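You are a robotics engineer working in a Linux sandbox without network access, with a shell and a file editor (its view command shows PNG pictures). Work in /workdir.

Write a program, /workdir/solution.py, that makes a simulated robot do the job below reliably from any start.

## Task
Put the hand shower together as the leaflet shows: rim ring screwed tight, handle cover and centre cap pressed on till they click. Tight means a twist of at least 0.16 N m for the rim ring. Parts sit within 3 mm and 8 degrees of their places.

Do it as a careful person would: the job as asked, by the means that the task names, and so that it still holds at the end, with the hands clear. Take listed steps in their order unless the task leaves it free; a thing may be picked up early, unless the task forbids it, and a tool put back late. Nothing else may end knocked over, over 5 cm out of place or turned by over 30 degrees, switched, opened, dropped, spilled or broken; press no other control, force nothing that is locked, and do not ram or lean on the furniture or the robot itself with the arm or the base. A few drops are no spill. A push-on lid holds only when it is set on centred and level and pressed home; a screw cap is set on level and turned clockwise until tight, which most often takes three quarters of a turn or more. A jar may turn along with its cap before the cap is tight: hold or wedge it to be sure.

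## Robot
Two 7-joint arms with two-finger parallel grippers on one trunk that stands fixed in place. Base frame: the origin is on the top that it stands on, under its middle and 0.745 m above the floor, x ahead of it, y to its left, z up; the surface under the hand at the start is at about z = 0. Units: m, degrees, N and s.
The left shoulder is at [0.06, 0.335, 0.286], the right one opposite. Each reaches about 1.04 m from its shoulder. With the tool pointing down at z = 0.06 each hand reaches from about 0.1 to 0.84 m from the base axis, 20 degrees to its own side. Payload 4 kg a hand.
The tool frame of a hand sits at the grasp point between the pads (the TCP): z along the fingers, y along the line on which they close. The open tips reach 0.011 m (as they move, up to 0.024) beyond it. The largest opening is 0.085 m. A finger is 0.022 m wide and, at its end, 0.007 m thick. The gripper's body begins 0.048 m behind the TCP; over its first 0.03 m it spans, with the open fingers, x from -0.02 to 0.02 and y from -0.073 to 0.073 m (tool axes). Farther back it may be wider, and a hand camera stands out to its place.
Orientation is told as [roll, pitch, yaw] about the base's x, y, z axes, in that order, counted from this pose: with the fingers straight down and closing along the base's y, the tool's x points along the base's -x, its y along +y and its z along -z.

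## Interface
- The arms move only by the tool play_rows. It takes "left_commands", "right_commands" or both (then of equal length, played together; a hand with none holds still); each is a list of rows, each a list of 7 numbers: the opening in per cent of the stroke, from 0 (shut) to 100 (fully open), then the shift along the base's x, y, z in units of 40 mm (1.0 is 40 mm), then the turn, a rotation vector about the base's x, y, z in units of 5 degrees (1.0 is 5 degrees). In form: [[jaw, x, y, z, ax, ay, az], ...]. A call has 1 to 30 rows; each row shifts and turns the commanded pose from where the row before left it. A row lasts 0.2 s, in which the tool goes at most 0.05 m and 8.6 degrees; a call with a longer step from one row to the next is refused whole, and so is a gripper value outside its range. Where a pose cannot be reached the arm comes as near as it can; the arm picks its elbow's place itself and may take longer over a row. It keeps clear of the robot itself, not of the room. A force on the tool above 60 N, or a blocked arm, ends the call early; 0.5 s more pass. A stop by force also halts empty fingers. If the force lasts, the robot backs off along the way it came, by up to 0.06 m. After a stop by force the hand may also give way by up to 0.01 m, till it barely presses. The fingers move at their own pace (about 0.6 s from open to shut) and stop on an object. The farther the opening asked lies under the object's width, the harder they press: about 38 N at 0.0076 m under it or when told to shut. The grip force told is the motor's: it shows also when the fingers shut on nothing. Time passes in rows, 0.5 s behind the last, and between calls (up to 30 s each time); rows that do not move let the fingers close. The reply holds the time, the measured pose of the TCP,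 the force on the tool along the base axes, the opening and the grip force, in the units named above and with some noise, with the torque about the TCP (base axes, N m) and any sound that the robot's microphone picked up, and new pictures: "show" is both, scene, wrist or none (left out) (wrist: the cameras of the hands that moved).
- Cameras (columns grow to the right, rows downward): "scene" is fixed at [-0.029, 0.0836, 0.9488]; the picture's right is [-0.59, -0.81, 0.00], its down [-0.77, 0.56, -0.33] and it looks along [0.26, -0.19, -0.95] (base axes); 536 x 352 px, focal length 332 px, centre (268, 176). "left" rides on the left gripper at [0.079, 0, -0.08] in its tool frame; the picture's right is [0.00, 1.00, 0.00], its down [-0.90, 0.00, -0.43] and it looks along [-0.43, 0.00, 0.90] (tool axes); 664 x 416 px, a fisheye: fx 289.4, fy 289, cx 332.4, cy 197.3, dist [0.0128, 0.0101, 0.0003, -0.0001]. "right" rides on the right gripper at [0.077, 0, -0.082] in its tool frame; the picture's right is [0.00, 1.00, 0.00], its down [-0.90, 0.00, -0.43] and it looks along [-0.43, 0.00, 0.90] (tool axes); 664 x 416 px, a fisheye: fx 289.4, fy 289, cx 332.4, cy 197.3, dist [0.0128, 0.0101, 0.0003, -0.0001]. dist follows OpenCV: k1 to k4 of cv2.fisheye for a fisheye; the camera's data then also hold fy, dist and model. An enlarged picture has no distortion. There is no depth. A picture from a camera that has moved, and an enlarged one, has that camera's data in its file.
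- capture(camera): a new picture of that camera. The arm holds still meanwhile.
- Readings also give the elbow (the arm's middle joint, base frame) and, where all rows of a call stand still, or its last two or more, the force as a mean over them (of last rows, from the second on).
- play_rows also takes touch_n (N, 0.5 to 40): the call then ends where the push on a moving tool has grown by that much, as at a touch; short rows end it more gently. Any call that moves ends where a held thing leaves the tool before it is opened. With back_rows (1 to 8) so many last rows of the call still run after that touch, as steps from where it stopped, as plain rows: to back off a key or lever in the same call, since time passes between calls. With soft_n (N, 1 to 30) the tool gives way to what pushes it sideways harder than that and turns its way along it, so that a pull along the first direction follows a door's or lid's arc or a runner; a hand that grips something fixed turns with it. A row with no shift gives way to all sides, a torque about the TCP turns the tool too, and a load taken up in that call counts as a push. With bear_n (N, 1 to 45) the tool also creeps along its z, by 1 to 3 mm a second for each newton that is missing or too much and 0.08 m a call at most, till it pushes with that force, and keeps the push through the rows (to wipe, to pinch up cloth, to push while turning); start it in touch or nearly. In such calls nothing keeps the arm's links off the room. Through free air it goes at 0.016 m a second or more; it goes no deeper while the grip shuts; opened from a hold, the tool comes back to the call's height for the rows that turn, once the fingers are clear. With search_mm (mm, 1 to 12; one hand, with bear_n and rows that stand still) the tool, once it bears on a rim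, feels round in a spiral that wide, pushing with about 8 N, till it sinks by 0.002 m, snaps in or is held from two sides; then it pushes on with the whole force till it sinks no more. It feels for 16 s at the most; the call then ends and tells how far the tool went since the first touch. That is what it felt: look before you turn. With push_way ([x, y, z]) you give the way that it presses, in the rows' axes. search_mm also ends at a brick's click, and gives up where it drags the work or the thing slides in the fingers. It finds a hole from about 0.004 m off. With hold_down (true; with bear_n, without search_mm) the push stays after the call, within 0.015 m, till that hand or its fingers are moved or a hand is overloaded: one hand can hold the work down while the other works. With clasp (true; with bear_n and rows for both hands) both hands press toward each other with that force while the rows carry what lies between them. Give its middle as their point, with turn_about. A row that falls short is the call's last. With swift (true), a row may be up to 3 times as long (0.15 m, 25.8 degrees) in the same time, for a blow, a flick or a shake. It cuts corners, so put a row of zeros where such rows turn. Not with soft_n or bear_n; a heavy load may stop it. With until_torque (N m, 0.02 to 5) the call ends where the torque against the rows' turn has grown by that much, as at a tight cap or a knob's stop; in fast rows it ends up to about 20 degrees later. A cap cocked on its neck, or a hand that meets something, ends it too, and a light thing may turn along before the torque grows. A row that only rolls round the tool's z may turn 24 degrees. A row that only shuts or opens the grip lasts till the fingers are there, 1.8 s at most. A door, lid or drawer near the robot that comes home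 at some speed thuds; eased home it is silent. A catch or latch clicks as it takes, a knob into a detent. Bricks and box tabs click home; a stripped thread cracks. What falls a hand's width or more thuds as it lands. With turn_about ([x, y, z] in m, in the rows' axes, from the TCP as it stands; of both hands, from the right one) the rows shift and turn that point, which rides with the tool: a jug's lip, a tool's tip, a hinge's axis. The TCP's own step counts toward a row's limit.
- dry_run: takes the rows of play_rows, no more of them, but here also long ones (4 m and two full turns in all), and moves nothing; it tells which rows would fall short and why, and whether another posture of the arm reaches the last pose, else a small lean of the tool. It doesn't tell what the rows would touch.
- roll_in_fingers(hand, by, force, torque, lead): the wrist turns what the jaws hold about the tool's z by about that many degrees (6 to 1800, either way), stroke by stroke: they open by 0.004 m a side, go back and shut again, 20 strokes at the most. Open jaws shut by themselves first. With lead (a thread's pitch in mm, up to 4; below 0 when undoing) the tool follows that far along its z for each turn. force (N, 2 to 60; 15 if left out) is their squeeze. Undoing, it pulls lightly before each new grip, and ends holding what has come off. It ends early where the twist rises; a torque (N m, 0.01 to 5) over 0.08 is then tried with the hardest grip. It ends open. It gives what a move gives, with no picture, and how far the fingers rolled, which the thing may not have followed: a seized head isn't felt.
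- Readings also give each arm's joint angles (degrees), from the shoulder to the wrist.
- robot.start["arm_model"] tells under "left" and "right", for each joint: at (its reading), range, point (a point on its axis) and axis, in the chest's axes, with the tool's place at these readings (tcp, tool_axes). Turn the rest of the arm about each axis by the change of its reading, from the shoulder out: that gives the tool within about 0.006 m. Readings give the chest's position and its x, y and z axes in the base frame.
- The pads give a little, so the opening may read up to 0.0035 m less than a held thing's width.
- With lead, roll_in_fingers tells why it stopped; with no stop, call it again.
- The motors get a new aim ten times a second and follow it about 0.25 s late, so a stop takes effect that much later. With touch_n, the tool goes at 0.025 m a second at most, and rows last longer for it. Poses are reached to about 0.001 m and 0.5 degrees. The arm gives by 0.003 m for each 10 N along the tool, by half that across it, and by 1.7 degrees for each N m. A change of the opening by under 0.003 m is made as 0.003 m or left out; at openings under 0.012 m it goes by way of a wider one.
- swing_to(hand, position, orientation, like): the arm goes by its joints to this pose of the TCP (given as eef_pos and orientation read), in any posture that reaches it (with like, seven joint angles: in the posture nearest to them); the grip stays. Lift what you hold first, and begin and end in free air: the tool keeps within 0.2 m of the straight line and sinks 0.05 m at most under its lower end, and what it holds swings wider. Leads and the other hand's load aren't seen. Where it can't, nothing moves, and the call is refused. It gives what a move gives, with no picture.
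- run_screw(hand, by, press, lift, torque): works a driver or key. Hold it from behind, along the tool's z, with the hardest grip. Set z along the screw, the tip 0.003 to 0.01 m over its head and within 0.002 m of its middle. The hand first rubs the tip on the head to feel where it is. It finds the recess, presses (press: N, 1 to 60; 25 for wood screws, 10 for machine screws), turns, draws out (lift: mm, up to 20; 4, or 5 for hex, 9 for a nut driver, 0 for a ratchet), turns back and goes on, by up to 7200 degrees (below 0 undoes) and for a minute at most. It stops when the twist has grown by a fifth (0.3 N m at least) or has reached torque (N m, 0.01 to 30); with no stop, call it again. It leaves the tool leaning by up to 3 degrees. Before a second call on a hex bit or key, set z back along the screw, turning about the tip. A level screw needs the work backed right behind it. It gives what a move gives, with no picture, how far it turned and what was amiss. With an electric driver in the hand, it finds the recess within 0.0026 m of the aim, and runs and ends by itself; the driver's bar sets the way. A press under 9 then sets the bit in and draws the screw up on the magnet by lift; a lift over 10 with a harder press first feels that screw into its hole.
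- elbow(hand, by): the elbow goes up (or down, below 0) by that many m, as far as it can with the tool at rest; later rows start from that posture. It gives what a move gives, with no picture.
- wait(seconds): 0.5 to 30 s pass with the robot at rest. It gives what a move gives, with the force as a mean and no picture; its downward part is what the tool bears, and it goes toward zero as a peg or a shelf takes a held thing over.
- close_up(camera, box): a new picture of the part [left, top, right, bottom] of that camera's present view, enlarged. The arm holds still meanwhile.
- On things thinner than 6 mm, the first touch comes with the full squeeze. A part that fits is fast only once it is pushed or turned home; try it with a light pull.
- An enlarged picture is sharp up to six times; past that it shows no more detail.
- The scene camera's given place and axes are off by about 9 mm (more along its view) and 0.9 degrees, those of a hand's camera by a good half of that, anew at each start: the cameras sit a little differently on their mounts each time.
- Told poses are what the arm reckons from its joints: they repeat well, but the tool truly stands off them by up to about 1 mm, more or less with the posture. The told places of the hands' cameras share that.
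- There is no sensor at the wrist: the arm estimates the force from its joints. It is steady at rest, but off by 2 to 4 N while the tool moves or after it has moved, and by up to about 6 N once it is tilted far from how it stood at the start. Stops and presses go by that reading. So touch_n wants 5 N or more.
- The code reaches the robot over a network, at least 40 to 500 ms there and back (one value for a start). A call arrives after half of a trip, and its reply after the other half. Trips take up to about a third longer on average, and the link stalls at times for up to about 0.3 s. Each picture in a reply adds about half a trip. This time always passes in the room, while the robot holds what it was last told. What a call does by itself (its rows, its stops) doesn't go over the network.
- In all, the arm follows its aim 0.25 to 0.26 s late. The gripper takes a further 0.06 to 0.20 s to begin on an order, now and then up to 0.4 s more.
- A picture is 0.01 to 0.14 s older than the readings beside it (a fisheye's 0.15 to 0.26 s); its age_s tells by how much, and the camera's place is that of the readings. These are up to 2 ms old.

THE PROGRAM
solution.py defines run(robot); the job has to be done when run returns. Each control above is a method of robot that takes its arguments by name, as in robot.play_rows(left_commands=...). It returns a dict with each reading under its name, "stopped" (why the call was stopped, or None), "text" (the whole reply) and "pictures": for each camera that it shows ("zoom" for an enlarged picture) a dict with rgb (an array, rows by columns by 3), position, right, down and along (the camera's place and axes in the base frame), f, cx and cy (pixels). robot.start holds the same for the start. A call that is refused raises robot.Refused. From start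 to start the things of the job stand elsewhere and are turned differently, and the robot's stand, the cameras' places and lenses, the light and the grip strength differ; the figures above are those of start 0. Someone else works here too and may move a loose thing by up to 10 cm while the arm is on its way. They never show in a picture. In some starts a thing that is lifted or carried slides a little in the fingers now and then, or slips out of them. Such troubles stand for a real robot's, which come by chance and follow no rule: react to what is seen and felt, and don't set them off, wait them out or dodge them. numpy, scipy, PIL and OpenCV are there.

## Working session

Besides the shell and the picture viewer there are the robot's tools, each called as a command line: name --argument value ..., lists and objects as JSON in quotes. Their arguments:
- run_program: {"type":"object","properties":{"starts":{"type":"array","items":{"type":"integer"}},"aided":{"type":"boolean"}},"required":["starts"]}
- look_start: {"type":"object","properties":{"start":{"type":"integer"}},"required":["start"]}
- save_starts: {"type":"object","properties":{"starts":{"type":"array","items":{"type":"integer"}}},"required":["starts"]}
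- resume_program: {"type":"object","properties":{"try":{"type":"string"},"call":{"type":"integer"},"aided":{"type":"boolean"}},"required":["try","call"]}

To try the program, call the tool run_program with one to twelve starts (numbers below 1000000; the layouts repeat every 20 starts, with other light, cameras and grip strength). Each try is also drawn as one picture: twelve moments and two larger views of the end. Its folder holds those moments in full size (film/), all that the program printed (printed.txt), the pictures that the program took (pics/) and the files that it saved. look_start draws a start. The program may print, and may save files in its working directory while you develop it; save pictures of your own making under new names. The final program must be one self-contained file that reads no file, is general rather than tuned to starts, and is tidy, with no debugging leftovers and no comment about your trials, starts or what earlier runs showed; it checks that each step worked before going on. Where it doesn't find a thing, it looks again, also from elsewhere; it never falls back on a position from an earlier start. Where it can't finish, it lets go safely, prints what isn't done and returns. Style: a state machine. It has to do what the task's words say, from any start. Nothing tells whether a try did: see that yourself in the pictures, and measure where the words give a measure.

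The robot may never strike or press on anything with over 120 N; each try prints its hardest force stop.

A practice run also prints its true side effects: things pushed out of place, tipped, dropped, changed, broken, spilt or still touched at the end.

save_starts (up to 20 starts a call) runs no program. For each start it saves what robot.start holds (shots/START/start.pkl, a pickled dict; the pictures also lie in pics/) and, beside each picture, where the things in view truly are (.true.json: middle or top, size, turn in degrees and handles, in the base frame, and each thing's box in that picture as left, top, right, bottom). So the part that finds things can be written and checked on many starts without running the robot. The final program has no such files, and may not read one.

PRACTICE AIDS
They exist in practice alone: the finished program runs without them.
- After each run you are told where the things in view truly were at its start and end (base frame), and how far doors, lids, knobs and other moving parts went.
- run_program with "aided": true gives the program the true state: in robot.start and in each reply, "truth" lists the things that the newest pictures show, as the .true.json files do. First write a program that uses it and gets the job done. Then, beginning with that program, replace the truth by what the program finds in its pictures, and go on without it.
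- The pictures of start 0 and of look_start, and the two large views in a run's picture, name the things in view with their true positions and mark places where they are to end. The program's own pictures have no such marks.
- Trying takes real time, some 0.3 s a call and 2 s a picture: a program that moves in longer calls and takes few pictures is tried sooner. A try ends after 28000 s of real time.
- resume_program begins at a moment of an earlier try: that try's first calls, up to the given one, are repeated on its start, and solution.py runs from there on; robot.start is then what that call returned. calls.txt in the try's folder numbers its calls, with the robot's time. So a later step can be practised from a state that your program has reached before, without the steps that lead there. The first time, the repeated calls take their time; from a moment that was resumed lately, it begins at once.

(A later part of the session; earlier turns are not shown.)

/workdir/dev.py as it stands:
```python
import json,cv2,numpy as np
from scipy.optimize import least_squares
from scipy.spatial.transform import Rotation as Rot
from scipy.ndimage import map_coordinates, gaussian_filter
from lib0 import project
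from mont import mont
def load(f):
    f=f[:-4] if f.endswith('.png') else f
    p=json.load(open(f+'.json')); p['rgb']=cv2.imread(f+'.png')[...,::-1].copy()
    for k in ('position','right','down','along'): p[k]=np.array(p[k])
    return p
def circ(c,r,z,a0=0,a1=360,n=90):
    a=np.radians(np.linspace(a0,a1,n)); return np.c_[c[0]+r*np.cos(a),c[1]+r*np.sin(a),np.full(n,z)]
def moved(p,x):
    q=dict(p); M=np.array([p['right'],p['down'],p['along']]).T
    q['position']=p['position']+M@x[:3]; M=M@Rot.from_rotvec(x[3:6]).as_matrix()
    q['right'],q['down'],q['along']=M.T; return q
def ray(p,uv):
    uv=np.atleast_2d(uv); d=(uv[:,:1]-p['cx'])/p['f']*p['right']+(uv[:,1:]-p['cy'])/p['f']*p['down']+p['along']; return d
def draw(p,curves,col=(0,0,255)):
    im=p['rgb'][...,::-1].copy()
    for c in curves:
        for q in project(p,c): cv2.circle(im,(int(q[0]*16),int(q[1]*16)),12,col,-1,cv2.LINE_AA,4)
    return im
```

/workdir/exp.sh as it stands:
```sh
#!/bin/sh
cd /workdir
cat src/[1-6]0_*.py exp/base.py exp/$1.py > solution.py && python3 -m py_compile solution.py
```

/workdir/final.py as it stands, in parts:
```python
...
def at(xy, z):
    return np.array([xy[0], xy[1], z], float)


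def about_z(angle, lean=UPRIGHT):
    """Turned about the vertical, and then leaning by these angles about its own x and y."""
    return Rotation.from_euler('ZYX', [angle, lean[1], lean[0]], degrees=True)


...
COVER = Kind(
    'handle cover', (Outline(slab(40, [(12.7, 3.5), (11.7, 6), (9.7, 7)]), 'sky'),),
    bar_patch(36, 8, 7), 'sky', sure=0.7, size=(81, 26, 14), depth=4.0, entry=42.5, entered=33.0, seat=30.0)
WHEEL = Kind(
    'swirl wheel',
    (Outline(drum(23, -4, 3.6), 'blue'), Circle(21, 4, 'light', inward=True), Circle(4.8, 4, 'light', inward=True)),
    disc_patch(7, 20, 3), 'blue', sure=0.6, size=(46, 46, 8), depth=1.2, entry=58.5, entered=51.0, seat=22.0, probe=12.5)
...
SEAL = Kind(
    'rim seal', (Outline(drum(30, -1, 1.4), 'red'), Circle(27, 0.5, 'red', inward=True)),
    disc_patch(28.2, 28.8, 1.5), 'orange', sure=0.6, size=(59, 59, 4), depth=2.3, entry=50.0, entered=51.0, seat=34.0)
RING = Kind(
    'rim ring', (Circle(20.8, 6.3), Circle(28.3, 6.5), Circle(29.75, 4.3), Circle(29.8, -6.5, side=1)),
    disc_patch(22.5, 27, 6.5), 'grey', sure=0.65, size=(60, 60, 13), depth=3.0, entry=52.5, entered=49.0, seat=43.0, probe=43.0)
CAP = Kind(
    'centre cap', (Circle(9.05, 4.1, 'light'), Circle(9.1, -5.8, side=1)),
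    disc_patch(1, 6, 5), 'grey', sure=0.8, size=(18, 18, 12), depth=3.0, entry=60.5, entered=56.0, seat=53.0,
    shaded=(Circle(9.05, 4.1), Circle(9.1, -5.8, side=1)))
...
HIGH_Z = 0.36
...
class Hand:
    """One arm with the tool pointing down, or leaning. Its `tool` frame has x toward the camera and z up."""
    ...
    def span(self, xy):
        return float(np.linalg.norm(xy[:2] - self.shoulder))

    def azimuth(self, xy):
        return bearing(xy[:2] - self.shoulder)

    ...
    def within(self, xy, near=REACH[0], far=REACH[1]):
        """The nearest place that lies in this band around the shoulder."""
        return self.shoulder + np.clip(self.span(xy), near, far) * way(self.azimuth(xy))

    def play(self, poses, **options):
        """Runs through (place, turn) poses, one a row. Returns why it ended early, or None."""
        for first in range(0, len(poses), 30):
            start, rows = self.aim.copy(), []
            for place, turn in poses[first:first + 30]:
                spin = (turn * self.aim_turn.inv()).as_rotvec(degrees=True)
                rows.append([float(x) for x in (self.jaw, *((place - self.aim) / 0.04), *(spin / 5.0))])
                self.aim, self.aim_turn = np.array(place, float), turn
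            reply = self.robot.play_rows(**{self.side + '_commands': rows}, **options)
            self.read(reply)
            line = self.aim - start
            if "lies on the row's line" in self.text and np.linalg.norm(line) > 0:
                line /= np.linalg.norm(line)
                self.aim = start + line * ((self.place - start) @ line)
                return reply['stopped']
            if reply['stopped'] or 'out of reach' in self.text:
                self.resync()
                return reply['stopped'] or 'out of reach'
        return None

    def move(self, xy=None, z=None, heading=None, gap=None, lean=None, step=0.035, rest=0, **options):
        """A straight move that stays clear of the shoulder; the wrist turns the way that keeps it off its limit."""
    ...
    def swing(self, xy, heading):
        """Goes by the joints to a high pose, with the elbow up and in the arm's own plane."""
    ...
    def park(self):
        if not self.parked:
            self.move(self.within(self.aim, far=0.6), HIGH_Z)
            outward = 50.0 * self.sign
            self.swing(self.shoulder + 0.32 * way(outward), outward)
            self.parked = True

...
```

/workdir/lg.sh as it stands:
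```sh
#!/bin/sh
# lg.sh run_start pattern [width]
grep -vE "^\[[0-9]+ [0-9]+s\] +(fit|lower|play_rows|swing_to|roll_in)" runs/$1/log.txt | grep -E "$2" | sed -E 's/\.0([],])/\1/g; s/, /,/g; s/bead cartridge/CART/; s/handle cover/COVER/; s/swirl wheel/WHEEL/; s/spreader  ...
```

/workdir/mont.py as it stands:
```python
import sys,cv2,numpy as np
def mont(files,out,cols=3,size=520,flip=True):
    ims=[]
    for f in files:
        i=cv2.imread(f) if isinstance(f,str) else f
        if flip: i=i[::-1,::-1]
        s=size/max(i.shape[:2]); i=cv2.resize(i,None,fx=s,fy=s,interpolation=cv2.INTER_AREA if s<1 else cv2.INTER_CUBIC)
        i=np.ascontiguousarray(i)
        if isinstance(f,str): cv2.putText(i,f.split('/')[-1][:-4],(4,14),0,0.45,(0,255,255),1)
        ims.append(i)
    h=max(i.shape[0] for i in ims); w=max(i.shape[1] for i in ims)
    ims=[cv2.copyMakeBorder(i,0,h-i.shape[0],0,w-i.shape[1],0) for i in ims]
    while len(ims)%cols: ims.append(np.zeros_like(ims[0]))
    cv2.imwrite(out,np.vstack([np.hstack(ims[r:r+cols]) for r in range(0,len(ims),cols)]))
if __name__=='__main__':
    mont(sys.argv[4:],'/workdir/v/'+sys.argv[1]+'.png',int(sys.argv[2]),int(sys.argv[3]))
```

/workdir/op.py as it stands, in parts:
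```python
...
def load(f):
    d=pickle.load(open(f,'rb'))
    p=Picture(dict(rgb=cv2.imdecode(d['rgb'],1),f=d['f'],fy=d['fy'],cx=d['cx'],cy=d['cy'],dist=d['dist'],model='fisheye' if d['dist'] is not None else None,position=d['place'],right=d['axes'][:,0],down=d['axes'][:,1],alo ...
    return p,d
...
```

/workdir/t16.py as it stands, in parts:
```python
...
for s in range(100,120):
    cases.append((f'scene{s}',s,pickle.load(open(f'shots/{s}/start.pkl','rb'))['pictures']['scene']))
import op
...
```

```bash
cd /workdir && grep -n -B3 -A2 "!! " runs/032_start21/log.txt | cut -c1-230 | head -50; echo; for s in 43 46 47 50; do grep -n "left the tool" runs/033_start$s/log.txt | cut -c1-230; done
```

```text
8-[30 90s] approach bead cartridge -> PICK | r [525.0, -222.9, 105.6] hd 53 gap 85.2 grasp right hd 51 tips 16.5 cost 5.1 TRUE [524.0, -223.0, 20.0] tilt 11 yaw -129.0
9-[37 102s]       lower from [511.8, -238.2, 57.3] to 41.3: touch=False at [511.1, -238.8, 42.3] tips 17.9
10-[39 106s]     play_rows {} -> stopped in row 4 (right hand): the held thing left the tool; the commanded pose is now the measured one
11:[39 106s] pick bead cartridge -> !! it slipped out of the fingers | r [511.9, -238.2, 69.4] hd 51 gap 0.0  TRUE [517.0, -219.0, 21.0] tilt 55 yaw -130.0
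12-[41 108s] recover bead cartridge -> APPROACH | r [512.2, -238.6, 105.2] hd 51 gap 10.0  TRUE [517.0, -219.0, 21.0] tilt 56 yaw -130.0
13-[41 108s] approach bead cartridge -> SURVEY | r [512.2, -238.6, 105.2] hd 51 gap 10.0 grasp right hd 51 tips 16.5 cost 5.1 TRUE [517.0, -219.0, 21.0] tilt 56 yaw -130.0
--
33-[80 183s]       lower from [553.9, -298.9, 55.1] to 39.3: touch=False at [553.4, -299.2, 38.8] tips 15.3
34-[83 188s] pick handle cover -> ALIGN | r [554.0, -299.1, 104.8] hd 39 gap 26.0 held [-0.1, 0.0, -20.2] tilt 0.0 yaw 0.0 TRUE [553.0, -300.0, 85.0] tilt 0 yaw -141.0
35-[84 190s]     play_rows {} -> stopped in row 5 (right hand): the held thing left the tool; the commanded pose is now the measured one
36:[84 190s] find_seat handle cover -> !! it slipped out of the fingers | r [473.4, -242.4, 105.4] hd 6 gap 0.0 seat [397.0, -199.7, 30.0] TRUE [503.0, -265.0, 19.0] tilt 0 yaw -160.0
37-[86 192s] recover handle cover -> APPROACH | r [473.3, -242.3, 105.2] hd 6 gap 10.0  TRUE [503.0, -265.0, 19.0] tilt 0 yaw -160.0
38-[86 192s] approach handle cover -> SURVEY | r [473.3, -242.3, 105.2] hd 6 gap 10.0 grasp right hd 40 tips 15.0 cost 0.7 TRUE [503.0, -265.0, 19.0] tilt 0 yaw -160.0
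--
119-[245 465s]       lower from [247.0, -30.7, 57.7] to 33.5: touch=False at [247.0, -30.9, 36.2] tips 11.4
120-[248 470s] pick rim seal -> ALIGN | r [246.4, -31.7, 106.4] hd 60 gap 4.0 held [0.1, -27.1, -22.2] tilt 0.0 yaw 0.0 TRUE [270.0, -45.0, 84.0] tilt 0 yaw -30.0
121-[249 472s]     play_rows {} -> stopped in row 5 (right hand): the held thing left the tool; the commanded pose is now the measured one
122:[249 472s] find_seat rim seal -> !! it slipped out of the fingers | r [297.0, -167.2, 105.9] hd 60 gap 0.0 seat [330.1, -130.3, 34.0] TRUE [307.0, -123.0, 35.0] tilt 47 yaw -38.0
123-[251 474s] recover rim seal -> APPROACH | r [296.9, -167.4, 106.0] hd 60 gap 10.0  TRUE [307.0, -123.0, 35.0] tilt 47 yaw -38.0
124-[251 474s] approach rim seal -> SURVEY | r [296.9, -167.4, 106.0] hd 60 gap 10.0 grasp right hd 60 tips 11.7 cost 0.1 TRUE [307.0, -123.0, 35.0] tilt 47 yaw -38.0
--
126-[253 477s] check rim seal -> CHECK_SEAL | r [333.5, -176.1, 300.0] hd 45 gap 85.2  TRUE [307.0, -123.0, 35.0] tilt 47 yaw -38.0
127-[257 483s]       fit check_seal_rims o029 c=[324.2, -122.4, 34.0] tilt=0.0 yaw=-45.0 sup=0.12
128-[257 483s]       fit check_seal_rims o029 c=[312.9, -123.8, 36.2] tilt=28.0 yaw=-49.5 sup=0.43
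129:[257 483s] check_seal rim seal -> !! it does not sit right | r [237.9, -151.5, 115.1] hd 45 gap 85.2  TRUE [307.0, -123.0, 35.0] tilt 47 yaw -38.0
130-[258 486s] recover rim seal -> APPROACH | r [238.0, -151.5, 115.1] hd 45 gap 85.2  TRUE [307.0, -123.0, 35.0] tilt 47 yaw -38.0
131-[262 490s]       fit approach_rims o031 c=[314.4, -143.7, 14.0] tilt=0.0 yaw=-49.5 sup=0.09
132-[262 490s]       fit approach_rims o031 c=[307.9, -122.5, 34.3] tilt=45.9 yaw=-56.0 sup=0.68
133-[262 490s] approach rim seal -> PICK | r [354.5, -157.5, 115.1] hd 73 gap 85.2 grasp right hd 95 tips 50.3 cost 55.4 TRUE [307.0, -123.0, 35.0] tilt 47 yaw -38.0
134-[269 502s]       lower from [328.0, -120.5, 91.2] to 72.1: touch=False at [328.2, -120.3, 72.2] tips 47.4
135:[270 504s] pick rim seal -> !! the fingers did not close on it | r [328.3, -120.2, 72.4] hd 95 gap 8.0  TRUE [308.0, -127.0, 36.0] tilt 45 yaw -28.0
136-[272 508s] recover rim seal -> APPROACH | r [328.1, -120.2, 105.3] hd 95 gap 17.6  TRUE [307.0, -127.0, 35.0] tilt 46 yaw -28.0
137-[276 516s]       fit approach_rims o033 c=[323.4, -112.7, 14.0] tilt=0.0 yaw=-56.0 sup=0.10
138-[276 516s]       fit approach_rims o033 c=[307.8, -127.3, 35.9] tilt=44.7 yaw=-67.8 sup=0.67
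139-[276 516s] approach rim seal -> PICK | r [355.7, -98.7, 115.3] hd -85 gap 85.2 grasp right hd 55 tips 51.9 cost 50.0 TRUE [307.0, -127.0, 35.0] tilt 46 yaw -28.0
140-[282 530s]       lower from [324.3, -138.7, 92.8] to 73.7: touch=False at [324.0, -138.4, 73.4] tips 48.6
141:[283 532s] pick rim seal -> !! the fingers did not close on it | r [324.0, -138.3, 73.7] hd 55 gap 8.0  TRUE [308.0, -125.0, 36.0] tilt 44 yaw -23.0
142-[285 535s] recover rim seal -> APPROACH | r [323.5, -138.6, 105.1] hd 55 gap 18.0  TRUE [308.0, -124.0, 36.0] tilt 45 yaw -20.0
143-[292 552s]       fit approach_rims o035 c=[316.5, -125.5, 14.0] tilt=0.0 yaw=-67.8 sup=0.13
144-[292 552s]       fit approach_rims o035 c=[309.0, -124.3, 36.0] tilt=44.4 yaw=-74.3 sup=0.71
145-[292 552s] approach rim seal -> PICK | l [359.7, -139.5, 115.5] hd -124 gap 85.2 grasp left hd -130 tips 52.0 cost 49.2 TRUE [308.0, -124.0, 36.0] tilt 45 yaw -20.0
146-[299 565s]       lower from [324.5, -137.3, 93.1] to 73.8: touch=False at [324.7, -137.2, 74.2] tips 49.4
147:[300 567s] pick rim seal -> !! the fingers did not close on it | l [324.3, -137.2, 74.3] hd -131 gap 8.0  TRUE [309.0, -124.0, 37.0] tilt 43 yaw 11.0
148-[302 570s] recover rim seal -> APPROACH | l [324.3, -137.2, 105.9] hd -131 gap 17.6  TRUE [310.0, -121.0, 36.0] tilt 43 yaw 10.0
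149-[306 578s]       fit approach_rims o037 c=[310.6, -143.2, 14.0] tilt=0.0 yaw=-74.3 sup=0.12
150-[306 578s]       fit approach_rims o037 c=[310.0, -121.2, 35.8] tilt=42.7 yaw=-83.6 sup=0.69
151-[306 578s] approach rim seal -> PICK | l [333.3, -172.9, 114.9] hd 50 gap 85.2 grasp left hd 41 tips 51.4 cost 50.7 TRUE [310.0, -121.0, 36.0] tilt 43 yaw 10.0
152-[313 591s]       lower from [323.3, -136.2, 92.6] to 73.2: touch=False at [323.1, -136.4, 73.5] tips 48.7
153:[314 592s] pick rim seal -> !! the fingers did not close on it | l [323.2, -136.5, 74.0] hd 41 gap 8.0  TRUE [310.0, -121.0, 37.0] tilt 42 yaw 5.0
154-[316 595s] recover rim seal -> APPROACH | l [323.2, -135.9, 105.3] hd 41 gap 17.6  TRUE [309.0, -120.0, 35.0] tilt 47 yaw 6.0

26:[71 140s]     play_rows {} -> stopped in row 4 (right hand): the held thing left the tool; the commanded pose is now the measured one
156:[294 528s]     play_rows {} -> stopped in row 6 (right hand): the held thing left the tool; the commanded pose is now the measured one
235:[451 791s]     play_rows {} -> stopped in row 4 (left hand): the held thing left the tool; the commanded pose is now the measured one
304:[585 1019s]     play_rows {} -> stopped in row 4 (left hand): the held thing left the tool; the commanded pose is now the measured one
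370:[715 1243s]     play_rows {} -> stopped in row 4 (left hand): the held thing left the tool; the commanded pose is now the measured one
427:[832 1450s]     play_rows {} -> stopped in row 2 (left hand): the held thing left the tool; the commanded pose is now the measured one
483:[930 1626s]     play_rows {} -> stopped in row 5 (left hand): the held thing left the tool; the commanded pose is now the measured one
235:[426 797s]     play_rows {} -> stopped in row 3 (left hand): the held thing left the tool; the commanded pose is now the measured one
86:[167 349s]     play_rows {} -> stopped in row 4 (right hand): the held thing left the tool; the commanded pose is now the measured one
164:[285 562s]     play_rows {} -> stopped in row 4 (left hand): the held thing left the tool; the commanded pose is now the measured one
```

```bash
cd /workdir && ./lg.sh 033_start47 "SEAL" 150 | grep -vE "find_seat|measure_held" | head -40
```

```text
(no output)
```

```bash
cd /workdir && cat > lg.sh <<'E'
#!/bin/sh
# lg.sh run_start pattern [width]
grep -vE "^\[[0-9]+ [0-9]+s\] +(fit|lower|play_rows|swing_to|roll_in)" runs/$1/log.txt | sed -E 's/\.0([],])/\1/g; s/, /,/g; s/bead cartridge/CART/; s/handle cover/COVER/; s/swirl wheel/WHEEL/; s/spreader plate/SPR/; s/nozzle plate/NOZ/; s/rim seal/SEAL/; s/rim ring/RING/; s/centre cap/CAP/' | grep -E "$2" | cut -c1-${3:-190}
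E
./lg.sh 033_start47 "SEAL" 170 | grep -vE "find_seat|measure_held" | head -44
```

```text
[311 601s] approach SEAL -> PICK | l [175.7,-13,105.3] hd -45 gap 85.1 grasp left hd -30 tips 20.0 cost 0.1 TRUE [177,-14,22] tilt 0 yaw -45.0
[321 618s] pick SEAL -> SET_ASIDE | l [195.6,20.9,105] hd -30 gap 5.1 held [0.3,-21.9,-38.1] tilt 35.4 yaw 25.3 TRUE [176,-14,87] tilt 1 yaw -46.0
[328 633s] set_aside SEAL -> APPROACH | l [263.1,1.9,105.9] hd -165 gap 16.0  TRUE [253,40,14] tilt 0 yaw 179.0
[330 636s]   INSPECT d052 SEAL ok views 1 got [251.8,39.8,14] 0 true [253,40,14] 0 body [-173,69]
[330 636s] approach SEAL -> PICK | l [252.8,39.9,105.7] hd -90 gap 84.8 grasp left hd -75 tips 11.7 cost 0.1 TRUE [253,40,14] tilt 0 yaw 179.0
[340 654s] pick SEAL -> ALIGN | l [225.8,33.1,104.9] hd -75 gap 4.5 held [-0.1,27.1,-22.2] tilt 0.0 yaw 0.0 TRUE [253,40,83] tilt 1 yaw 177.0
[344 661s]   DROP SEAL at body [-56,21]
[344 661s] TROUBLE SEAL it slipped out of the fingers
[346 664s] recover SEAL -> APPROACH | l [316.3,-46.8,105.1] hd -60 gap 9.9  TRUE [314,-84,32] tilt 39 yaw -174.0
[346 664s] approach SEAL -> SURVEY | l [316.3,-46.8,105.1] hd -60 gap 9.9 grasp left hd -75 tips 11.7 cost 0.1 TRUE [314,-84,32] tilt 39 yaw -174.0
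[348 668s] survey SEAL -> APPROACH | l [330.3,-178.2,300.4] hd 45 gap 85.1 {'rim ri': [339,-9],'centre': [256,-185],'rim se': [400,-204]} TRUE [314,-84,32] tilt 39 yaw -1
[348 668s]   SURVEY d054 SEAL WRONG got [400,-204] yaw 0 true [314,-84,32] tilt 39 yaw -174.0
[352 674s]   INSPECT d055 SEAL ok views 2 got [313.3,-84.5,31.7] 38 true [314,-84,32] 39 body [-43,25]
[352 674s] approach SEAL -> PICK | l [275.6,-123,114.9] hd -24 gap 85.1 grasp left hd -9 tips 46.2 cost 3.1 TRUE [314,-84,32] tilt 39 yaw -174.0
[359 691s] pick SEAL -> SET_ASIDE | l [310.3,-105.3,127.8] hd -9 gap 2.4 held [-0.8,22.8,-37.9] tilt 38.0 yaw -168.0 TRUE [326,-80,99] tilt 23 yaw 174.0
[365 705s] set_aside SEAL -> APPROACH | l [223.7,-86.2,104.8] hd -75 gap 12.8  TRUE [254,-89,22] tilt 16 yaw 106.0
[369 709s]   INSPECT d058 SEAL ok views 2 got [253,-89.7,21.8] 16 true [254,-89,22] 16 body [-81,-21]
[369 709s] approach SEAL -> PICK | l [289,-47.7,115] hd -75 gap 85.1 grasp left hd -149 tips 27.0 cost 1.3 TRUE [254,-89,22] tilt 16 yaw 106.0
[379 735s] pick SEAL -> SET_ASIDE | l [266.5,-111.5,108.8] hd -149 gap 4.8 held [-0.2,-26,-28.3] tilt 16.0 yaw 74.2 TRUE [253,-88,82] tilt 13 yaw 108.0
[385 748s] set_aside SEAL -> APPROACH | l [254.2,-80.8,104.9] hd -60 gap 16.0  TRUE [231,-96,21] tilt 14 yaw -161.0
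[389 751s]   INSPECT d061 SEAL ok views 2 got [229.6,-95.9,21.2] 14 true [231,-96,21] 14 body [-93,-42]
[389 751s] approach SEAL -> PICK | l [265.4,-51.5,114.9] hd -60 gap 85.1 grasp left hd -90 tips 25.3 cost 0.3 TRUE [231,-96,21] tilt 14 yaw -161.0
[396 769s] pick SEAL -> SET_ASIDE | l [256.4,-96.1,108.4] hd -90 gap 4.5 held [0.6,-26.1,-28.9] tilt 14.5 yaw 29.7 TRUE [230,-97,78] tilt 16 yaw -159.0
[402 780s] set_aside SEAL -> APPROACH | l [254.5,-79.8,105.3] hd -60 gap 14.7  TRUE [232,-95,21] tilt 15 yaw -129.0
[406 784s]   INSPECT d064 SEAL ok views 2 got [231,-95.2,20.8] 14 true [232,-95,21] 15 body [-93,-41]
[406 784s] approach SEAL -> PICK | l [265.4,-51.4,115.2] hd -60 gap 84.8 grasp left hd -90 tips 24.9 cost 0.3 TRUE [232,-95,21] tilt 15 yaw -129.0
[414 802s] pick SEAL -> SET_ASIDE | l [257.5,-94.8,109] hd -90 gap 4.8 held [0.6,-26.3,-29.4] tilt 14.5 yaw 29.7 TRUE [231,-95,82] tilt 11 yaw -128.0
[420 813s] set_aside SEAL -> APPROACH | l [254.6,-79.6,105.3] hd -60 gap 16.0  TRUE [232,-94,21] tilt 14 yaw -100.0
[424 817s]   INSPECT d067 SEAL ok views 2 got [230.6,-94,21.4] 14 true [232,-94,21] 14 body [-93,-40]
[424 817s] approach SEAL -> PICK | l [265.9,-51,115.3] hd -60 gap 84.8 grasp left hd -90 tips 25.5 cost 0.3 TRUE [232,-94,21] tilt 14 yaw -100.0
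[434 838s] pick SEAL -> SET_ASIDE | l [256.8,-94.1,108.5] hd -90 gap 4.5 held [0.5,-26.5,-28.7] tilt 14.5 yaw 29.9 TRUE [230,-95,81] tilt 11 yaw -100.0
[440 849s] set_aside SEAL -> APPROACH | l [254.6,-79.8,105.4] hd -60 gap 16.0  TRUE [232,-94,21] tilt 14 yaw -70.0
[444 853s]   INSPECT d070 SEAL ok views 2 got [230.4,-94.6,21] 14 true [232,-94,21] 14 body [-93,-40]
[444 853s] approach SEAL -> PICK | l [265.3,-51.2,115.2] hd -60 gap 85.1 grasp left hd -91 tips 25.1 cost 0.3 TRUE [232,-94,21] tilt 14 yaw -70.0
[454 874s] pick SEAL -> SET_ASIDE | l [257.5,-95.1,108.8] hd -91 gap 4.5 held [-0.8,-27.3,-29] tilt 14.0 yaw 29.7 TRUE [231,-95,83] tilt 9 yaw -68.0
[460 885s] set_aside SEAL -> APPROACH | l [255.9,-80.4,104.7] hd -60 gap 16.0  TRUE [233,-95,21] tilt 15 yaw -37.0
[464 889s]   INSPECT d073 SEAL ok views 2 got [232,-94.9,21.1] 15 true [233,-95,21] 15 body [-92,-40]
[464 889s] approach SEAL -> PICK | l [265.4,-51.2,114.8] hd -60 gap 85.1 grasp left hd -90 tips 25.3 cost 0.3 TRUE [233,-95,21] tilt 15 yaw -37.0
[474 910s] pick SEAL -> SET_ASIDE | l [257.9,-94.5,105.1] hd -90 gap 4.8 held [0.3,-26.2,-26] tilt 14.4 yaw 29.9 TRUE [231,-95,81] tilt 13 yaw -37.0
[480 921s] set_aside SEAL -> APPROACH | l [254.6,-79.4,105.8] hd -60 gap 16.0  TRUE [232,-94,21] tilt 15 yaw -7.0
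[484 925s]   INSPECT d076 SEAL ok views 2 got [230.8,-94.1,21.1] 14 true [232,-94,21] 15 body [-93,-40]
[484 925s] approach SEAL -> PICK | l [264.9,-51.6,115.2] hd -60 gap 84.8 grasp left hd -59 tips 25.6 cost 0.0 TRUE [232,-94,21] tilt 15 yaw -7.0
[494 947s] pick SEAL -> SET_ASIDE | l [252.9,-80.9,106.2] hd -60 gap 4.8 held [-0.5,-26.2,-26.8] tilt 14.6 yaw 0.3 TRUE [230,-95,81] tilt 13 yaw -5.0
[500 957s] set_aside SEAL -> APPROACH | l [268.6,-67.3,105.6] hd -60 gap 16.0  TRUE [246,-81,21] tilt 15 yaw -6.0
```

```bash
cd /workdir && echo 49; sed -n 1,200p runs/033_start49/log.txt | grep -n -B5 -A4 "no way" | cut -c1-250 | head -24; echo 52; ./lg.sh 033_start52 "CART|COVER" 175 | head -24; grep -m3 "out of reach" runs/033_start52/log.txt | cut -c1-330
```

```text
49
17-[42 82s] insert bead cartridge -> CHECK | l [391.5, -193.7, 106.6] hd -44 gap 26.7  TRUE [397.0, -200.0, 24.0] tilt 11 yaw -44.0
18-[47 91s]     play_rows {'touch_n': 6.0} -> stopped in row 21 (left hand): the force on the tool changed by as much as was asked; the commanded pose now lies on the row's line, as far along as the tool got
19-[47 91s]       lower from [396.8, -198.1, 95.3] to 53.7: touch=True at [397.1, -198.7, 56.6] tips 31.9
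20-[47 91s] feel_top bead cartridge -> -1.1 | l [397.1, -198.7, 56.6] hd -45 gap 0.0  TRUE [397.0, -200.0, 24.0] tilt 11 yaw -44.0
21-[48 92s] check bead cartridge -> APPROACH | l [397.0, -197.8, 104.6] hd -45 gap 0.0  TRUE [397.0, -200.0, 24.0] tilt 11 yaw -44.0
22:[49 95s] approach handle cover -> !! it found no way there; nothing moved | l [379.6, -171.8, 360.4] hd -45 gap 0.0 grasp left hd -45 tips 16.5 cost 0.9 TRUE [599.0, -261.0, 19.0] tilt 0 yaw 177.0
23:[49 95s] TROUBLE handle cover it found no way there; nothing moved
24-[51 97s] recover handle cover -> APPROACH | l [379.7, -171.8, 360.1] hd -45 gap 9.9  TRUE [599.0, -261.0, 19.0] tilt 0 yaw 177.0
25-[62 120s]       fit calibrate_handlec o012 c=[328.7, -130.6, 44.0] tilt=0.0 yaw=-45.2 sup=0.89
26-[62 120s] calibrate handle cover -> None | r [326.3, -129.0, 90.0] hd 122 gap 85.2 mount [4.0, -3.6, 3.2] [-0.29, -0.14, -0.17] TRUE [599.0, -261.0, 19.0] tilt 0 yaw 177.0
27-[64 127s]       fit approach_handlec o013 c=[598.6, -260.6, 19.0] tilt=0.0 yaw=-2.2 sup=0.97
52
[15 40s] calibrate CART -> None | l [241.3,-119.3,89] hd 17 gap 85.3 mount [0.1,0.8,-9.8] [-0,0.66,0.35] TRUE [309,-328,20] tilt 11 yaw 25.0
[15 40s] find_board CART -> SURVEY | l [241.3,-119.3,89] hd 17 gap 85.3  TRUE [309,-328,20] tilt 11 yaw 25.0
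[17 46s] survey CART -> APPROACH | l [210.1,-158.3,300] hd -0 gap 85.3 {'bead c': [308,-328],'handle': [153,-248],'swirl ': [140,-161],'spread': [254,-11],'nozzle': [352,-61],
[19 54s] approach CART -> PICK | l [307.6,-326.7,103.9] hd 22 gap 85.3 grasp left hd 25 tips 16.5 cost 9.7 TRUE [309,-328,20] tilt 11 yaw 25.0
[29 69s] pick CART -> ALIGN | l [290.6,-335.7,104.5] hd 25 gap 16.6 held [20.6,0,-20.5] tilt 0.0 yaw 0.0 TRUE [309,-327,84] tilt 12 yaw 25.0
[30 73s] TROUBLE CART the move ended early (out of reach)
[31 74s] recover CART -> SET_ASIDE | l [142.7,-214.5,104.6] hd -83 gap 16.6  TRUE [145,-234,85] tilt 12 yaw -83.0
[32 74s] set_aside CART -> !! the move ended early (out of reach) | l [143.5,-215.2,104.6] hd -83 gap 16.6  TRUE [146,-235,84] tilt 12 yaw -83.0
[32 74s] TROUBLE CART the move ended early (out of reach)
[33 75s] recover CART -> SET_ASIDE | l [143.4,-215.2,104.7] hd -83 gap 16.6  TRUE [146,-235,85] tilt 12 yaw -83.0
[34 76s] set_aside CART -> !! the move ended early (out of reach) | l [143.4,-215.2,104.6] hd -83 gap 16.6  TRUE [146,-235,84] tilt 12 yaw -83.0
[34 76s] TROUBLE CART the move ended early (out of reach)
[35 77s] recover CART -> SET_ASIDE | l [143.4,-214.8,105.8] hd -83 gap 16.6  TRUE [146,-235,86] tilt 12 yaw -83.0
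[36 78s] set_aside CART -> !! the move ended early (out of reach) | l [143.1,-216.3,105.7] hd -83 gap 16.6  TRUE [146,-236,85] tilt 12 yaw -83.0
[36 78s] TROUBLE CART the move ended early (out of reach)
[37 79s] recover CART -> SET_ASIDE | l [143.2,-216.3,106] hd -83 gap 16.6  TRUE [146,-236,86] tilt 12 yaw -83.0
[38 80s] set_aside CART -> !! the move ended early (out of reach) | l [143.2,-216.3,105.9] hd -83 gap 16.6  TRUE [146,-236,86] tilt 12 yaw -83.0
[38 80s] TROUBLE CART the move ended early (out of reach)
[39 81s] recover CART -> SET_ASIDE | l [143.2,-216.3,105.9] hd -83 gap 16.6  TRUE [146,-236,86] tilt 12 yaw -83.0
[40 82s] set_aside CART -> !! the move ended early (out of reach) | l [143.2,-216.3,105.9] hd -83 gap 16.6  TRUE [146,-236,86] tilt 12 yaw -83.0
[40 82s] TROUBLE CART the move ended early (out of reach)
[41 83s] recover CART -> SET_ASIDE | l [143.2,-216.3,105.9] hd -83 gap 16.6  TRUE [146,-236,86] tilt 12 yaw -83.0
[42 84s] set_aside CART -> !! the move ended early (out of reach) | l [143.2,-216.3,105.9] hd -83 gap 16.6  TRUE [146,-236,86] tilt 12 yaw -83.0
[42 84s] TROUBLE CART the move ended early (out of reach)
[30 73s] TROUBLE bead cartridge the move ended early (out of reach)
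[32 74s] set_aside bead cartridge -> !! the move ended early (out of reach) | l [143.5, -215.2, 104.6] hd -83 gap 16.6  TRUE [146.0, -235.0, 84.0] tilt 12 yaw -83.0
[32 74s] TROUBLE bead cartridge the move ended early (out of reach)
```

```bash
cd /workdir && echo 40; ./lg.sh 033_start40 "CART|COVER" 175 | head -22; grep "out of reach" runs/033_start40/log.txt | grep play_rows | cut -c1-330 | sed -n '1p;6p;7p'; echo 48;  ./lg.sh 033_start48 "CART" 175 | head -14
```

```text
40
[15 40s] calibrate CART -> None | l [244.9,-28.3,89.4] hd 22 gap 85.3 mount [1.2,6.4,-4.4] [-0.26,0.17,0.08] TRUE [158,-166,20] tilt 11 yaw 94.0
[15 40s] find_board CART -> SURVEY | l [244.9,-28.3,89.4] hd 22 gap 85.3  TRUE [158,-166,20] tilt 11 yaw 94.0
[17 46s] survey CART -> APPROACH | l [211.4,-58.7,299.3] hd 0 gap 85.3 {'bead c': [160,-166],'handle': [262,-248],'swirl ': [141,154],'spread': [313,-65],'nozzle': [145,95],'r
[19 55s] approach CART -> PICK | l [160.7,-165.8,104.1] hd -82 gap 85.3 grasp left hd -86 tips 16.5 cost 0.1 TRUE [158,-166,20] tilt 11 yaw 94.0
[29 70s] pick CART -> ALIGN | l [158,-165.6,105.4] hd -86 gap 16.7 held [0.4,-0,-21.1] tilt 0.0 yaw 0.0 TRUE [158,-166,84] tilt 11 yaw 94.0
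[33 76s]   DROP CART at body [114,-11]
[33 76s] TROUBLE CART it slipped out of the fingers
[35 79s] recover CART -> APPROACH | l [233.3,-103.5,105] hd -86 gap 9.9  TRUE [-353,-106,-736] tilt 115 yaw 29.0
[35 79s] approach CART -> SURVEY | l [233.3,-103.5,105] hd -86 gap 9.9 grasp left hd -86 tips 16.5 cost 0.1 TRUE [-353,-106,-736] tilt 115 yaw 29.0
[37 82s] survey CART -> APPROACH | l [210.9,-58.9,299.5] hd 0 gap 85.3 {'handle': [262,-248],'swirl ': [140,154],'spread': [313,-65],'nozzle': [145,95],'rim se': [215,167],'ri
[37 82s]   SURVEY d006 CART WRONG got [216,163] yaw 90 true [-353,-106,-736] tilt 115 yaw 29.0
[38 99s] approach CART -> !! the move ended early (out of reach) | l [-325,-102.3,112.6] hd -144 gap 85.3 grasp left hd -86 tips 16.5 cost 0.1 TRUE [-353,-106,-736] tilt 115 y
[38 99s] TROUBLE CART the move ended early (out of reach)
[39 100s] recover CART -> APPROACH | l [-324.5,-102.8,113.1] hd -144 gap 85.3  TRUE [-353,-106,-736] tilt 115 yaw 29.0
[40 101s] approach CART -> !! the move ended early (out of reach) | l [-324.5,-102.8,113] hd -144 gap 85.3 grasp left hd -86 tips 16.5 cost 0.1 TRUE [-353,-106,-736] tilt 115 
[40 101s] TROUBLE CART the move ended early (out of reach)
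[41 102s] recover CART -> APPROACH | l [-324.4,-102.6,113] hd -144 gap 85.3  TRUE [-353,-106,-736] tilt 115 yaw 29.0
[42 103s] approach CART -> !! the move ended early (out of reach) | l [-324.5,-102.7,113] hd -144 gap 85.3 grasp left hd -86 tips 16.5 cost 0.1 TRUE [-353,-106,-736] tilt 115 
[42 103s] TROUBLE CART the move ended early (out of reach)
[43 104s] recover CART -> APPROACH | l [-324.4,-102.7,113] hd -144 gap 85.3  TRUE [-353,-106,-736] tilt 115 yaw 29.0
[44 105s] approach CART -> !! the move ended early (out of reach) | l [-328.3,-102.5,112.1] hd -145 gap 85.3 grasp left hd -86 tips 16.5 cost 0.1 TRUE [-353,-106,-736] tilt 11
[44 105s] TROUBLE CART the move ended early (out of reach)
48
[15 38s] calibrate CART -> None | l [326.5,-127.9,89.8] hd 25 gap 85.2 mount [-0.7,-2.6,-3.2] [0.07,-0.02,0.2] TRUE [345,-268,20] tilt 11 yaw -15.0
[15 38s] find_board CART -> SURVEY | l [326.5,-127.9,89.8] hd 25 gap 85.2  TRUE [345,-268,20] tilt 11 yaw -15.0
[17 43s] survey CART -> APPROACH | l [333.2,-176.8,299.9] hd 45 gap 85.2 {'bead c': [345,-267],'handle': [498,-146],'swirl ': [267,130],'spread': [300,-27],'nozzle': [388,-63]
[19 51s] approach CART -> PICK | l [345.8,-267.6,105] hd -15 gap 85.2 grasp left hd -15 tips 16.5 cost 0.3 TRUE [345,-268,20] tilt 11 yaw -15.0
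[25 61s] pick CART -> ALIGN | l [346.1,-268.5,105.2] hd -15 gap 16.8 held [0.2,-0,-20.7] tilt 0.0 yaw 0.0 TRUE [345,-269,84] tilt 12 yaw -15.0
[29 67s]   DROP CART at body [-15,-16]
[29 67s] TROUBLE CART it slipped out of the fingers
[31 70s] recover CART -> APPROACH | l [326.7,-161.8,105.4] hd -54 gap 10.0  TRUE [-203,-277,-736] tilt 174 yaw 86.0
[31 70s] approach CART -> SURVEY | l [326.7,-161.8,105.4] hd -54 gap 10.0 grasp left hd -15 tips 16.5 cost 0.3 TRUE [-203,-277,-736] tilt 174 yaw 86.0
[33 73s] survey CART -> APPROACH | l [334.8,-177.3,300.6] hd 45 gap 85.2 {'handle': [498,-146],'swirl ': [268,130],'spread': [300,-27],'nozzle': [389,-62],'rim se': [177,-13],
[33 73s]   SURVEY d006 CART WRONG got [183,-14] yaw 142 true [-203,-277,-736] tilt 174 yaw 86.0
[34 84s] approach CART -> !! the move ended early (out of reach) | l [132.8,-215.1,226.6] hd -7 gap 85.2 grasp left hd -15 tips 16.5 cost 0.3 TRUE [-203,-277,-736] tilt 174 ya
[34 84s] TROUBLE CART the move ended early (out of reach)
[35 85s] recover CART -> APPROACH | l [132.7,-215.2,226.5] hd -7 gap 85.2  TRUE [-203,-277,-736] tilt 174 yaw 86.0
```

```bash
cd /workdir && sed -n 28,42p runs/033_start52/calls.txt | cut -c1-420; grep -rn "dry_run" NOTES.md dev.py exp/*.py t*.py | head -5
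```

```text
28 68.0 s play_rows
29 69.1 s play_rows
30 72.6 s play_rows
31 73.5 s play_rows
32 74.5 s play_rows
33 75.4 s play_rows
34 76.4 s play_rows
35 77.3 s play_rows
36 78.3 s play_rows
37 79.2 s play_rows
38 80.2 s play_rows
39 81.1 s play_rows
40 82.1 s play_rows
41 83.0 s play_rows
42 84.0 s play_rows
```

```bash
cd /workdir && ls runs/033_start52/film | head -20; python3 - <<'E'
import json,numpy as np
for s in range(20):
    tr={}
    for c in ('scene','left','right'):
        j=json.load(open(f'/workdir/shots/{s}/pics/000_{c}.true.json'))
        for t in (j if isinstance(j,list) else j['things']): tr[t['name']]=t
    o=f"{s:2d} yaw {tr['hand shower board']['yaw']:.0f} "
    for n in ('hand shower board','bead cartridge','handle cover','swirl wheel','spreader plate','nozzle plate','rim seal','rim ring','centre cap'):
        t=tr.get(n)
        if not t: o+=' ?'; continue
        c=np.array(t['centre'][:2]); dl,dr=np.linalg.norm(c-[.06,.335]),np.linalg.norm(c-[.06,-.335])
        o+=f" {n.split()[1][:4]}({c[0]*1000:.0f},{c[1]*1000:.0f})"+('*' if min(dl,dr)<.243 else '')
    print(o)
E
```

```text
00_0s.png
01_66s.png
02_116s.png
03_165s.png
04_265s.png
05_415s.png
06_644s.png
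07_840s.png
08_1037s.png
09_1217s.png
10_1499s.png
11_1846s.png
 0 yaw -90  show(260,-60) cart(158,-166)* cove(260,-250)* whee(133,158)* plat(313,-67) plat(146,93) seal(215,165)* ring(151,8) cap(174,-232)*
 1 yaw -45  show(368,-142) cart(524,-223) cove(552,-299) whee(210,67) plat(289,-238) plat(323,13) seal(177,-14) ring(374,-303) cap(491,-166)
 2 yaw -45  show(332,-177) cart(326,-339) cove(426,-355) whee(187,99) plat(163,-175)* plat(251,-52) seal(141,-49) ring(344,-81) cap(476,-217)
 3 yaw -45  show(332,-177) cart(456,-432) cove(352,-117) whee(237,114) plat(286,-30) plat(206,-214)* seal(141,-49) ring(480,-230) cap(520,-286)
 4 yaw -45  show(368,-141) cart(433,-344) cove(570,-272) whee(253,153) plat(270,-91) plat(299,9) seal(177,-14) ring(330,-254) cap(395,-108)
 5 yaw -45  show(368,-141) cart(494,-391) cove(528,-302) whee(170,74) plat(244,-104) plat(363,-45) seal(177,-14) ring(385,-335) cap(503,-171)
 6 yaw -45  show(332,-177) cart(450,-197) cove(508,-298) whee(229,100) plat(346,-87) plat(198,-161)* seal(141,-49) ring(374,-374) cap(268,-254)*
 7 yaw -45  show(368,-141) cart(471,-153) cove(436,-349) whee(240,102) plat(192,-118) plat(320,-244) seal(177,-14) ring(340,-11) cap(258,-186)
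 8 yaw -45  show(368,-141) cart(345,-268) cove(498,-146) whee(269,137) plat(299,-28) plat(387,-64) seal(177,-14) ring(563,-248) cap(433,-337)
 9 yaw -45  show(368,-141) cart(389,-279) cove(599,-261) whee(282,141) plat(443,-84) plat(312,-35) seal(177,-14) ring(220,-100) cap(409,-52)
10 yaw -45  show(368,-141) cart(313,-260) cove(259,-204)* whee(245,134) plat(296,-21) plat(432,-115) seal(177,-14) ring(411,-329) cap(353,-298)
11 yaw -45  show(368,-141) cart(590,-248) cove(552,-330) whee(227,98) plat(254,-203)* plat(401,-50) seal(177,-14) ring(454,-345) cap(341,-240)
12 yaw -90  show(260,-160) cart(309,-328) cove(152,-248)* whee(132,-163)* plat(254,-12) plat(351,-63) seal(215,65) ring(329,-217) cap(293,-107)
13 yaw -90  show(260,-60) cart(350,-283) cove(160,62) whee(358,177) plat(161,-70) plat(330,-89) seal(215,165)* ring(330,-165) cap(183,-292)*
14 yaw -45  show(368,-141) cart(467,-396) cove(220,-169)* whee(191,78) plat(508,-185) plat(388,-96) seal(177,-14) ring(352,-267) cap(286,-50)
15 yaw -45  show(368,-141) cart(493,-176) cove(503,-387) whee(274,136) plat(197,-110) plat(361,-54) seal(177,-14) ring(327,-276) cap(556,-352)
16 yaw -90  show(260,-60) cart(325,-275) cove(198,-333)* whee(334,219) plat(152,-153)* plat(143,81) seal(215,165)* ring(336,-146) cap(348,-56)
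17 yaw -45  show(368,-141) cart(544,-347) cove(303,-226) whee(128,45) plat(361,-52) plat(315,3) seal(177,-14) ring(406,-351) cap(472,-195)
18 yaw -45  show(368,-141) cart(444,-99) cove(558,-339) whee(240,112) plat(177,-108) plat(342,-15) seal(177,-14) ring(376,-286) cap(496,-180)
19 yaw -45  show(368,-141) cart(503,-360) cove(475,-279) whee(216,103) plat(287,-192) plat(335,-1) seal(177,-14) ring(433,-76) cap(585,-325)
```

```bash
cd /workdir && cat > exp/reach.py <<'E'

import pickle
def rows_for(h,poses):
    p,t=h.aim,h.aim_turn; rows=[]
    for q,u in poses:
        rows.append([float(x) for x in (h.jaw,*((q-p)/.04),*((u*t.inv()).as_rotvec(degrees=True)/5))]); p,t=q,u
    return rows
def dry(robot,h,poses):
    r=robot.dry_run(**{h.side+'_commands':rows_for(h,poses)}); return r
def run(robot):
    hands=[Hand(robot,'left'),Hand(robot,'right')]
    for h in hands: h.move(h.within(h.aim,far=.6),HIGH_Z)
    out={}
    for h,o in (hands,hands[::-1]):
        o.park(); s=h.sign
        c=np.array([.28,-.1*s]); h.swing(c,h.azimuth(c)); h.move(z=.12,rest=2)
        r=dry(robot,h,[(at((.143,-.25*s),.12),about_z(-90*s))]); print({k:v for k,v in r.items() if k not in('pictures',)} if s>0 else r['text'])
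        r=dry(robot,h,[(at((.2,-.2*s),.12),about_z(-60*s)),(at((.143,-.25*s),.12),about_z(-90*s)),(at((.2,-.2*s),.12),about_z(-60*s))]); print(r['text'])
        if s<0: break
        for x in (.08,.12,.16,.20,.24,.28):
            for y in (-.35,-.30,-.25,-.20,-.15,-.1,0.,.07):
                xy=np.array([x,y*s])
                if h.span(xy)>.72 or np.linalg.norm(xy-o.shoulder)<.09 or np.linalg.norm(xy)<.09: continue
                line=''
                for roll in (-135,-90,-45,0,45,90,135):
                    hd=h.azimuth(xy)+roll; mid=about_z(h.azimuth(c)+roll/2)
                    r=dry(robot,h,[(at(c,.12),mid),(at(c,.12),about_z(hd)),(at(xy,.105),about_z(hd)),(at(xy,.035),about_z(hd))])
                    out[(h.side,x,y,roll)]=r['text']
        h.park()
    pickle.dump(out,open('reach.pkl','wb'))
E
./exp.sh reach
```

```text
(no output)
```

run_program --starts '[52]' --aided true

```text
start 52: the program ran to its end; ended at 100 s after 308 calls; force stops 0; side effects: none; picture: runs/035_start52/film.png
truly, at the start (base frame, m): bead cartridge middle [0.309, -0.328, 0.02], turned 25.0 degrees; swirl wheel middle [0.132, -0.163, 0.015], turned 152.0 degrees; spreader plate middle [0.254, -0.012, 0.016], turned -119.0 degrees; nozzle plate middle [0.351, -0.063, 0.018], turned 61.0 degrees; rim seal middle [0.215, 0.065, 0.022], turned -90.0 degrees; handle cover middle [0.152, -0.248, 0.019], turned 63.0 degrees; rim ring middle [0.329, -0.217, 0.019], turned -144.0 degrees; centre cap middle [0.293, -0.107, 0.018], turned -20.0 degrees; blue pyjama top middle [0.464, -0.56, 0.039], its own corners (two of the hem, then the upper outer ends) [[0.32, -0.681, 0.002], [0.608, -0.68, 0.002], [0.534, -0.581, 0.047], [0.396, -0.576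, 0.047]], the middle of its top edge [0.465, -0.66, 0.047], 43% lying open; hand shower leaflet middle [0.499, -0.175, 0.133], turned -90.0 degrees; folded pyjama top middle [0.464, -0.572, 0.01], turned -91.0 degrees; hand shower board middle [0.26, -0.16, 0.015], turned -90.0 degrees; shower body middle [0.24, -0.192, 0.033], turned -90.0 degrees
truly, at the end (base frame, m): bead cartridge middle [0.309, -0.328, 0.02], turned 25.0 degrees; swirl wheel middle [0.132, -0.163, 0.015], turned 152.0 degrees; spreader plate middle [0.254, -0.012, 0.016], turned -119.0 degrees; nozzle plate middle [0.351, -0.063, 0.018], turned 61.0 degrees; rim seal middle [0.215, 0.065, 0.022], turned -90.0 degrees; handle cover middle [0.152, -0.248, 0.019], turned 63.0 degrees; rim ring middle [0.329, -0.217, 0.019], turned -144.0 degrees; centre cap middle [0.293, -0.107, 0.018], turned -20.0 degrees; hand shower board middle [0.26, -0.16, 0.015], turned -90.0 degrees; shower body middle [0.24, -0.192, 0.033], turned -90.0 degrees; hand shower leaflet middle [0.499, -0.175, 0.133], turned -90.0 degrees
': 'swirl wheel', 'centre': [0.132, -0.163, 0.015], 'size': [0.045, 0.045, 0.008], 'yaw': 152.0, 'tilt': 32, 'foot_top_z': [-0.004, 0.034]}, {'name': 'spreader plate', 'centre': [0.254, -0.012, 0.016], 'size': [0.045, 0.045, 0.008], 'yaw': -119.0, 'tilt': 0, 'foot_top_z': [0.012, 0.02]}, {'name': 'nozzle plate', 'centre': [0.351, -0.063, 0.018], 'size': [0.045, 0.045, 0.012], 'yaw': 61.0, 'tilt': 0, 'foot_top_z': [0.012, 0.024]}, {'name': 'rim seal', 'centre': [0.215, 0.065, 0.022], 'size': [0.059, 0.059, 0.004], 'yaw': -90.0, 'tilt': 0, 'foot_top_z': [0.02, 0.024]}, {'name': 'handle cover', 'centre': [0.152, -0.248, 0.019], 'size': [0.081, 0.026, 0.014], 'yaw': 63.0, 'tilt': 0, 'foot_top_z':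 [0.012, 0.026]}, {'name': 'rim ring', 'centre': [0.329, -0.217, 0.019], 'size': [0.059, 0.059, 0.013], 'yaw': -144.0, 'tilt': 0, 'foot_top_z': [0.012, 0.025]}, {'name': 'centre cap', 'centre': [0.293, -0.107, 0.018], 'size': [0.018, 0.018, 0.012], 'yaw': -20.0, 'tilt': 0, 'foot_top_z': [0.012, 0.024]}, {'name': 'hand shower board', 'centre': [0.26, -0.16, 0.015], 'size': [0.58, 0.25, 0.029], 'yaw': -90.0, 'tilt': 0, 'foot_top_z': [0.0, 0.029]}, {'name': 'shower body', 'centre': [0.24, -0.192, 0.033], 'size': [0.193, 0.059, 0.042], 'yaw': -90.0, 'tilt': 0, 'foot_top_z': [0.012, 0.054]}, {'name': 'hand shower leaflet', 'centre': [0.499, -0.175, 0.133], 'size': [0.42, 0.193, 0.265], 'yaw': -90.0, 'tilt': 0, 'foot_top_z': [0.0, 0.265]}, {'name': 'blue pyjama top', 'centre': [0.464, -0.56, 0.039], 'corners': [[0.608, -0.466, 0.014], [0.314, -0.468, 0.016], [0.32, -0.681, 0.002], [0.608, -0.68, 0.002]], 'top_z': 0.056, 'own_corners': [[0.32, -0.681, 0.002], [0.608, -0.68, 0.002], [0.534, -0.581, 0.047], [0.396, -0.576, 0.047]], 'lies_open': 0.43, 'neck': [0.465, -0.66, 0.047]}, {'name': 'folded pyjama top', 'centre': [0.464, -0.572, 0.01], 'size': [0.189, 0.229, 0.021], 'yaw': -91.0, 'tilt': 0, 'foot_top_z': [0.0, 0.021]}]}
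left hand would fall short: row 2 (row 2: the arm would meet the other arm; short by 0.018 m and 7.0 degrees; another posture of the arm reaches the last pose)
right hand would fall short: row 1 (row 1: the arm would meet the other arm; short by 0.024 m and 3.0 degrees; no clear posture reaches the last pose from here; it does with the tool turned by [0.0, 15.0, 0.0] degrees about the base axes)
right hand would fall short: row 2 (row 2: the arm would meet the other arm; short by 0.019 m and 8.0 degrees; another posture of the arm reaches the last pose)
```

```bash
cd /workdir && python3 - <<'E'
import pickle,re,collections
o=pickle.load(open('runs/035_start52/reach.pkl','rb'))
why=collections.Counter()
def code(t):
    if 'fall short' not in t: why[t[:80]]+=1; return '.'
    rows=re.findall(r'row (\d): ([^;]*);',t)
    for r,w in rows: why[w]+=1
    r,w=rows[0]
    c='o' if 'other arm' in w else 'b' if 'body' in w else 'j' if 'joint' in w else '?'
    return c.upper() if r=='3' else c if r=='4' else r
ys=(-.35,-.30,-.25,-.20,-.15,-.1,0.,.07)
print('     '+' '.join(f'{y:7.2f}' for y in ys))
for x in (.08,.12,.16,.20,.24,.28):
    print(f'{x:.2f} '+' '.join(''.join(code(o[('left',x,y,r)]) if ('left',x,y,r) in o else ' ' for r in (-135,-90,-45,0,45,90,135)) for y in ys))
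print(why); print(o[('left',.16,-.25,0)])
E
```

```text
       -0.35   -0.30   -0.25   -0.20   -0.15   -0.10    0.00    0.07
0.08                         ..OO... ....... .......         b.b.b..
0.12                 BOOOBOO ..B.... ....... ....... ....... .......
0.16 OBOBBBB OOOBBBB BOO.B.. ....... ....... ....... ....... .......
0.20 .B..... .B..... ....... ....... ....... ....... ....... .......
0.24 ....... ....... ....... ....... ....... ....... ....... .......
0.28 ....... ....... ....... ....... ....... ....... ....... .......
Counter({'every row is in reach': 261, "the arm would meet the robot's body": 19, 'the arm would meet the other arm': 14})
every row is in reach
```

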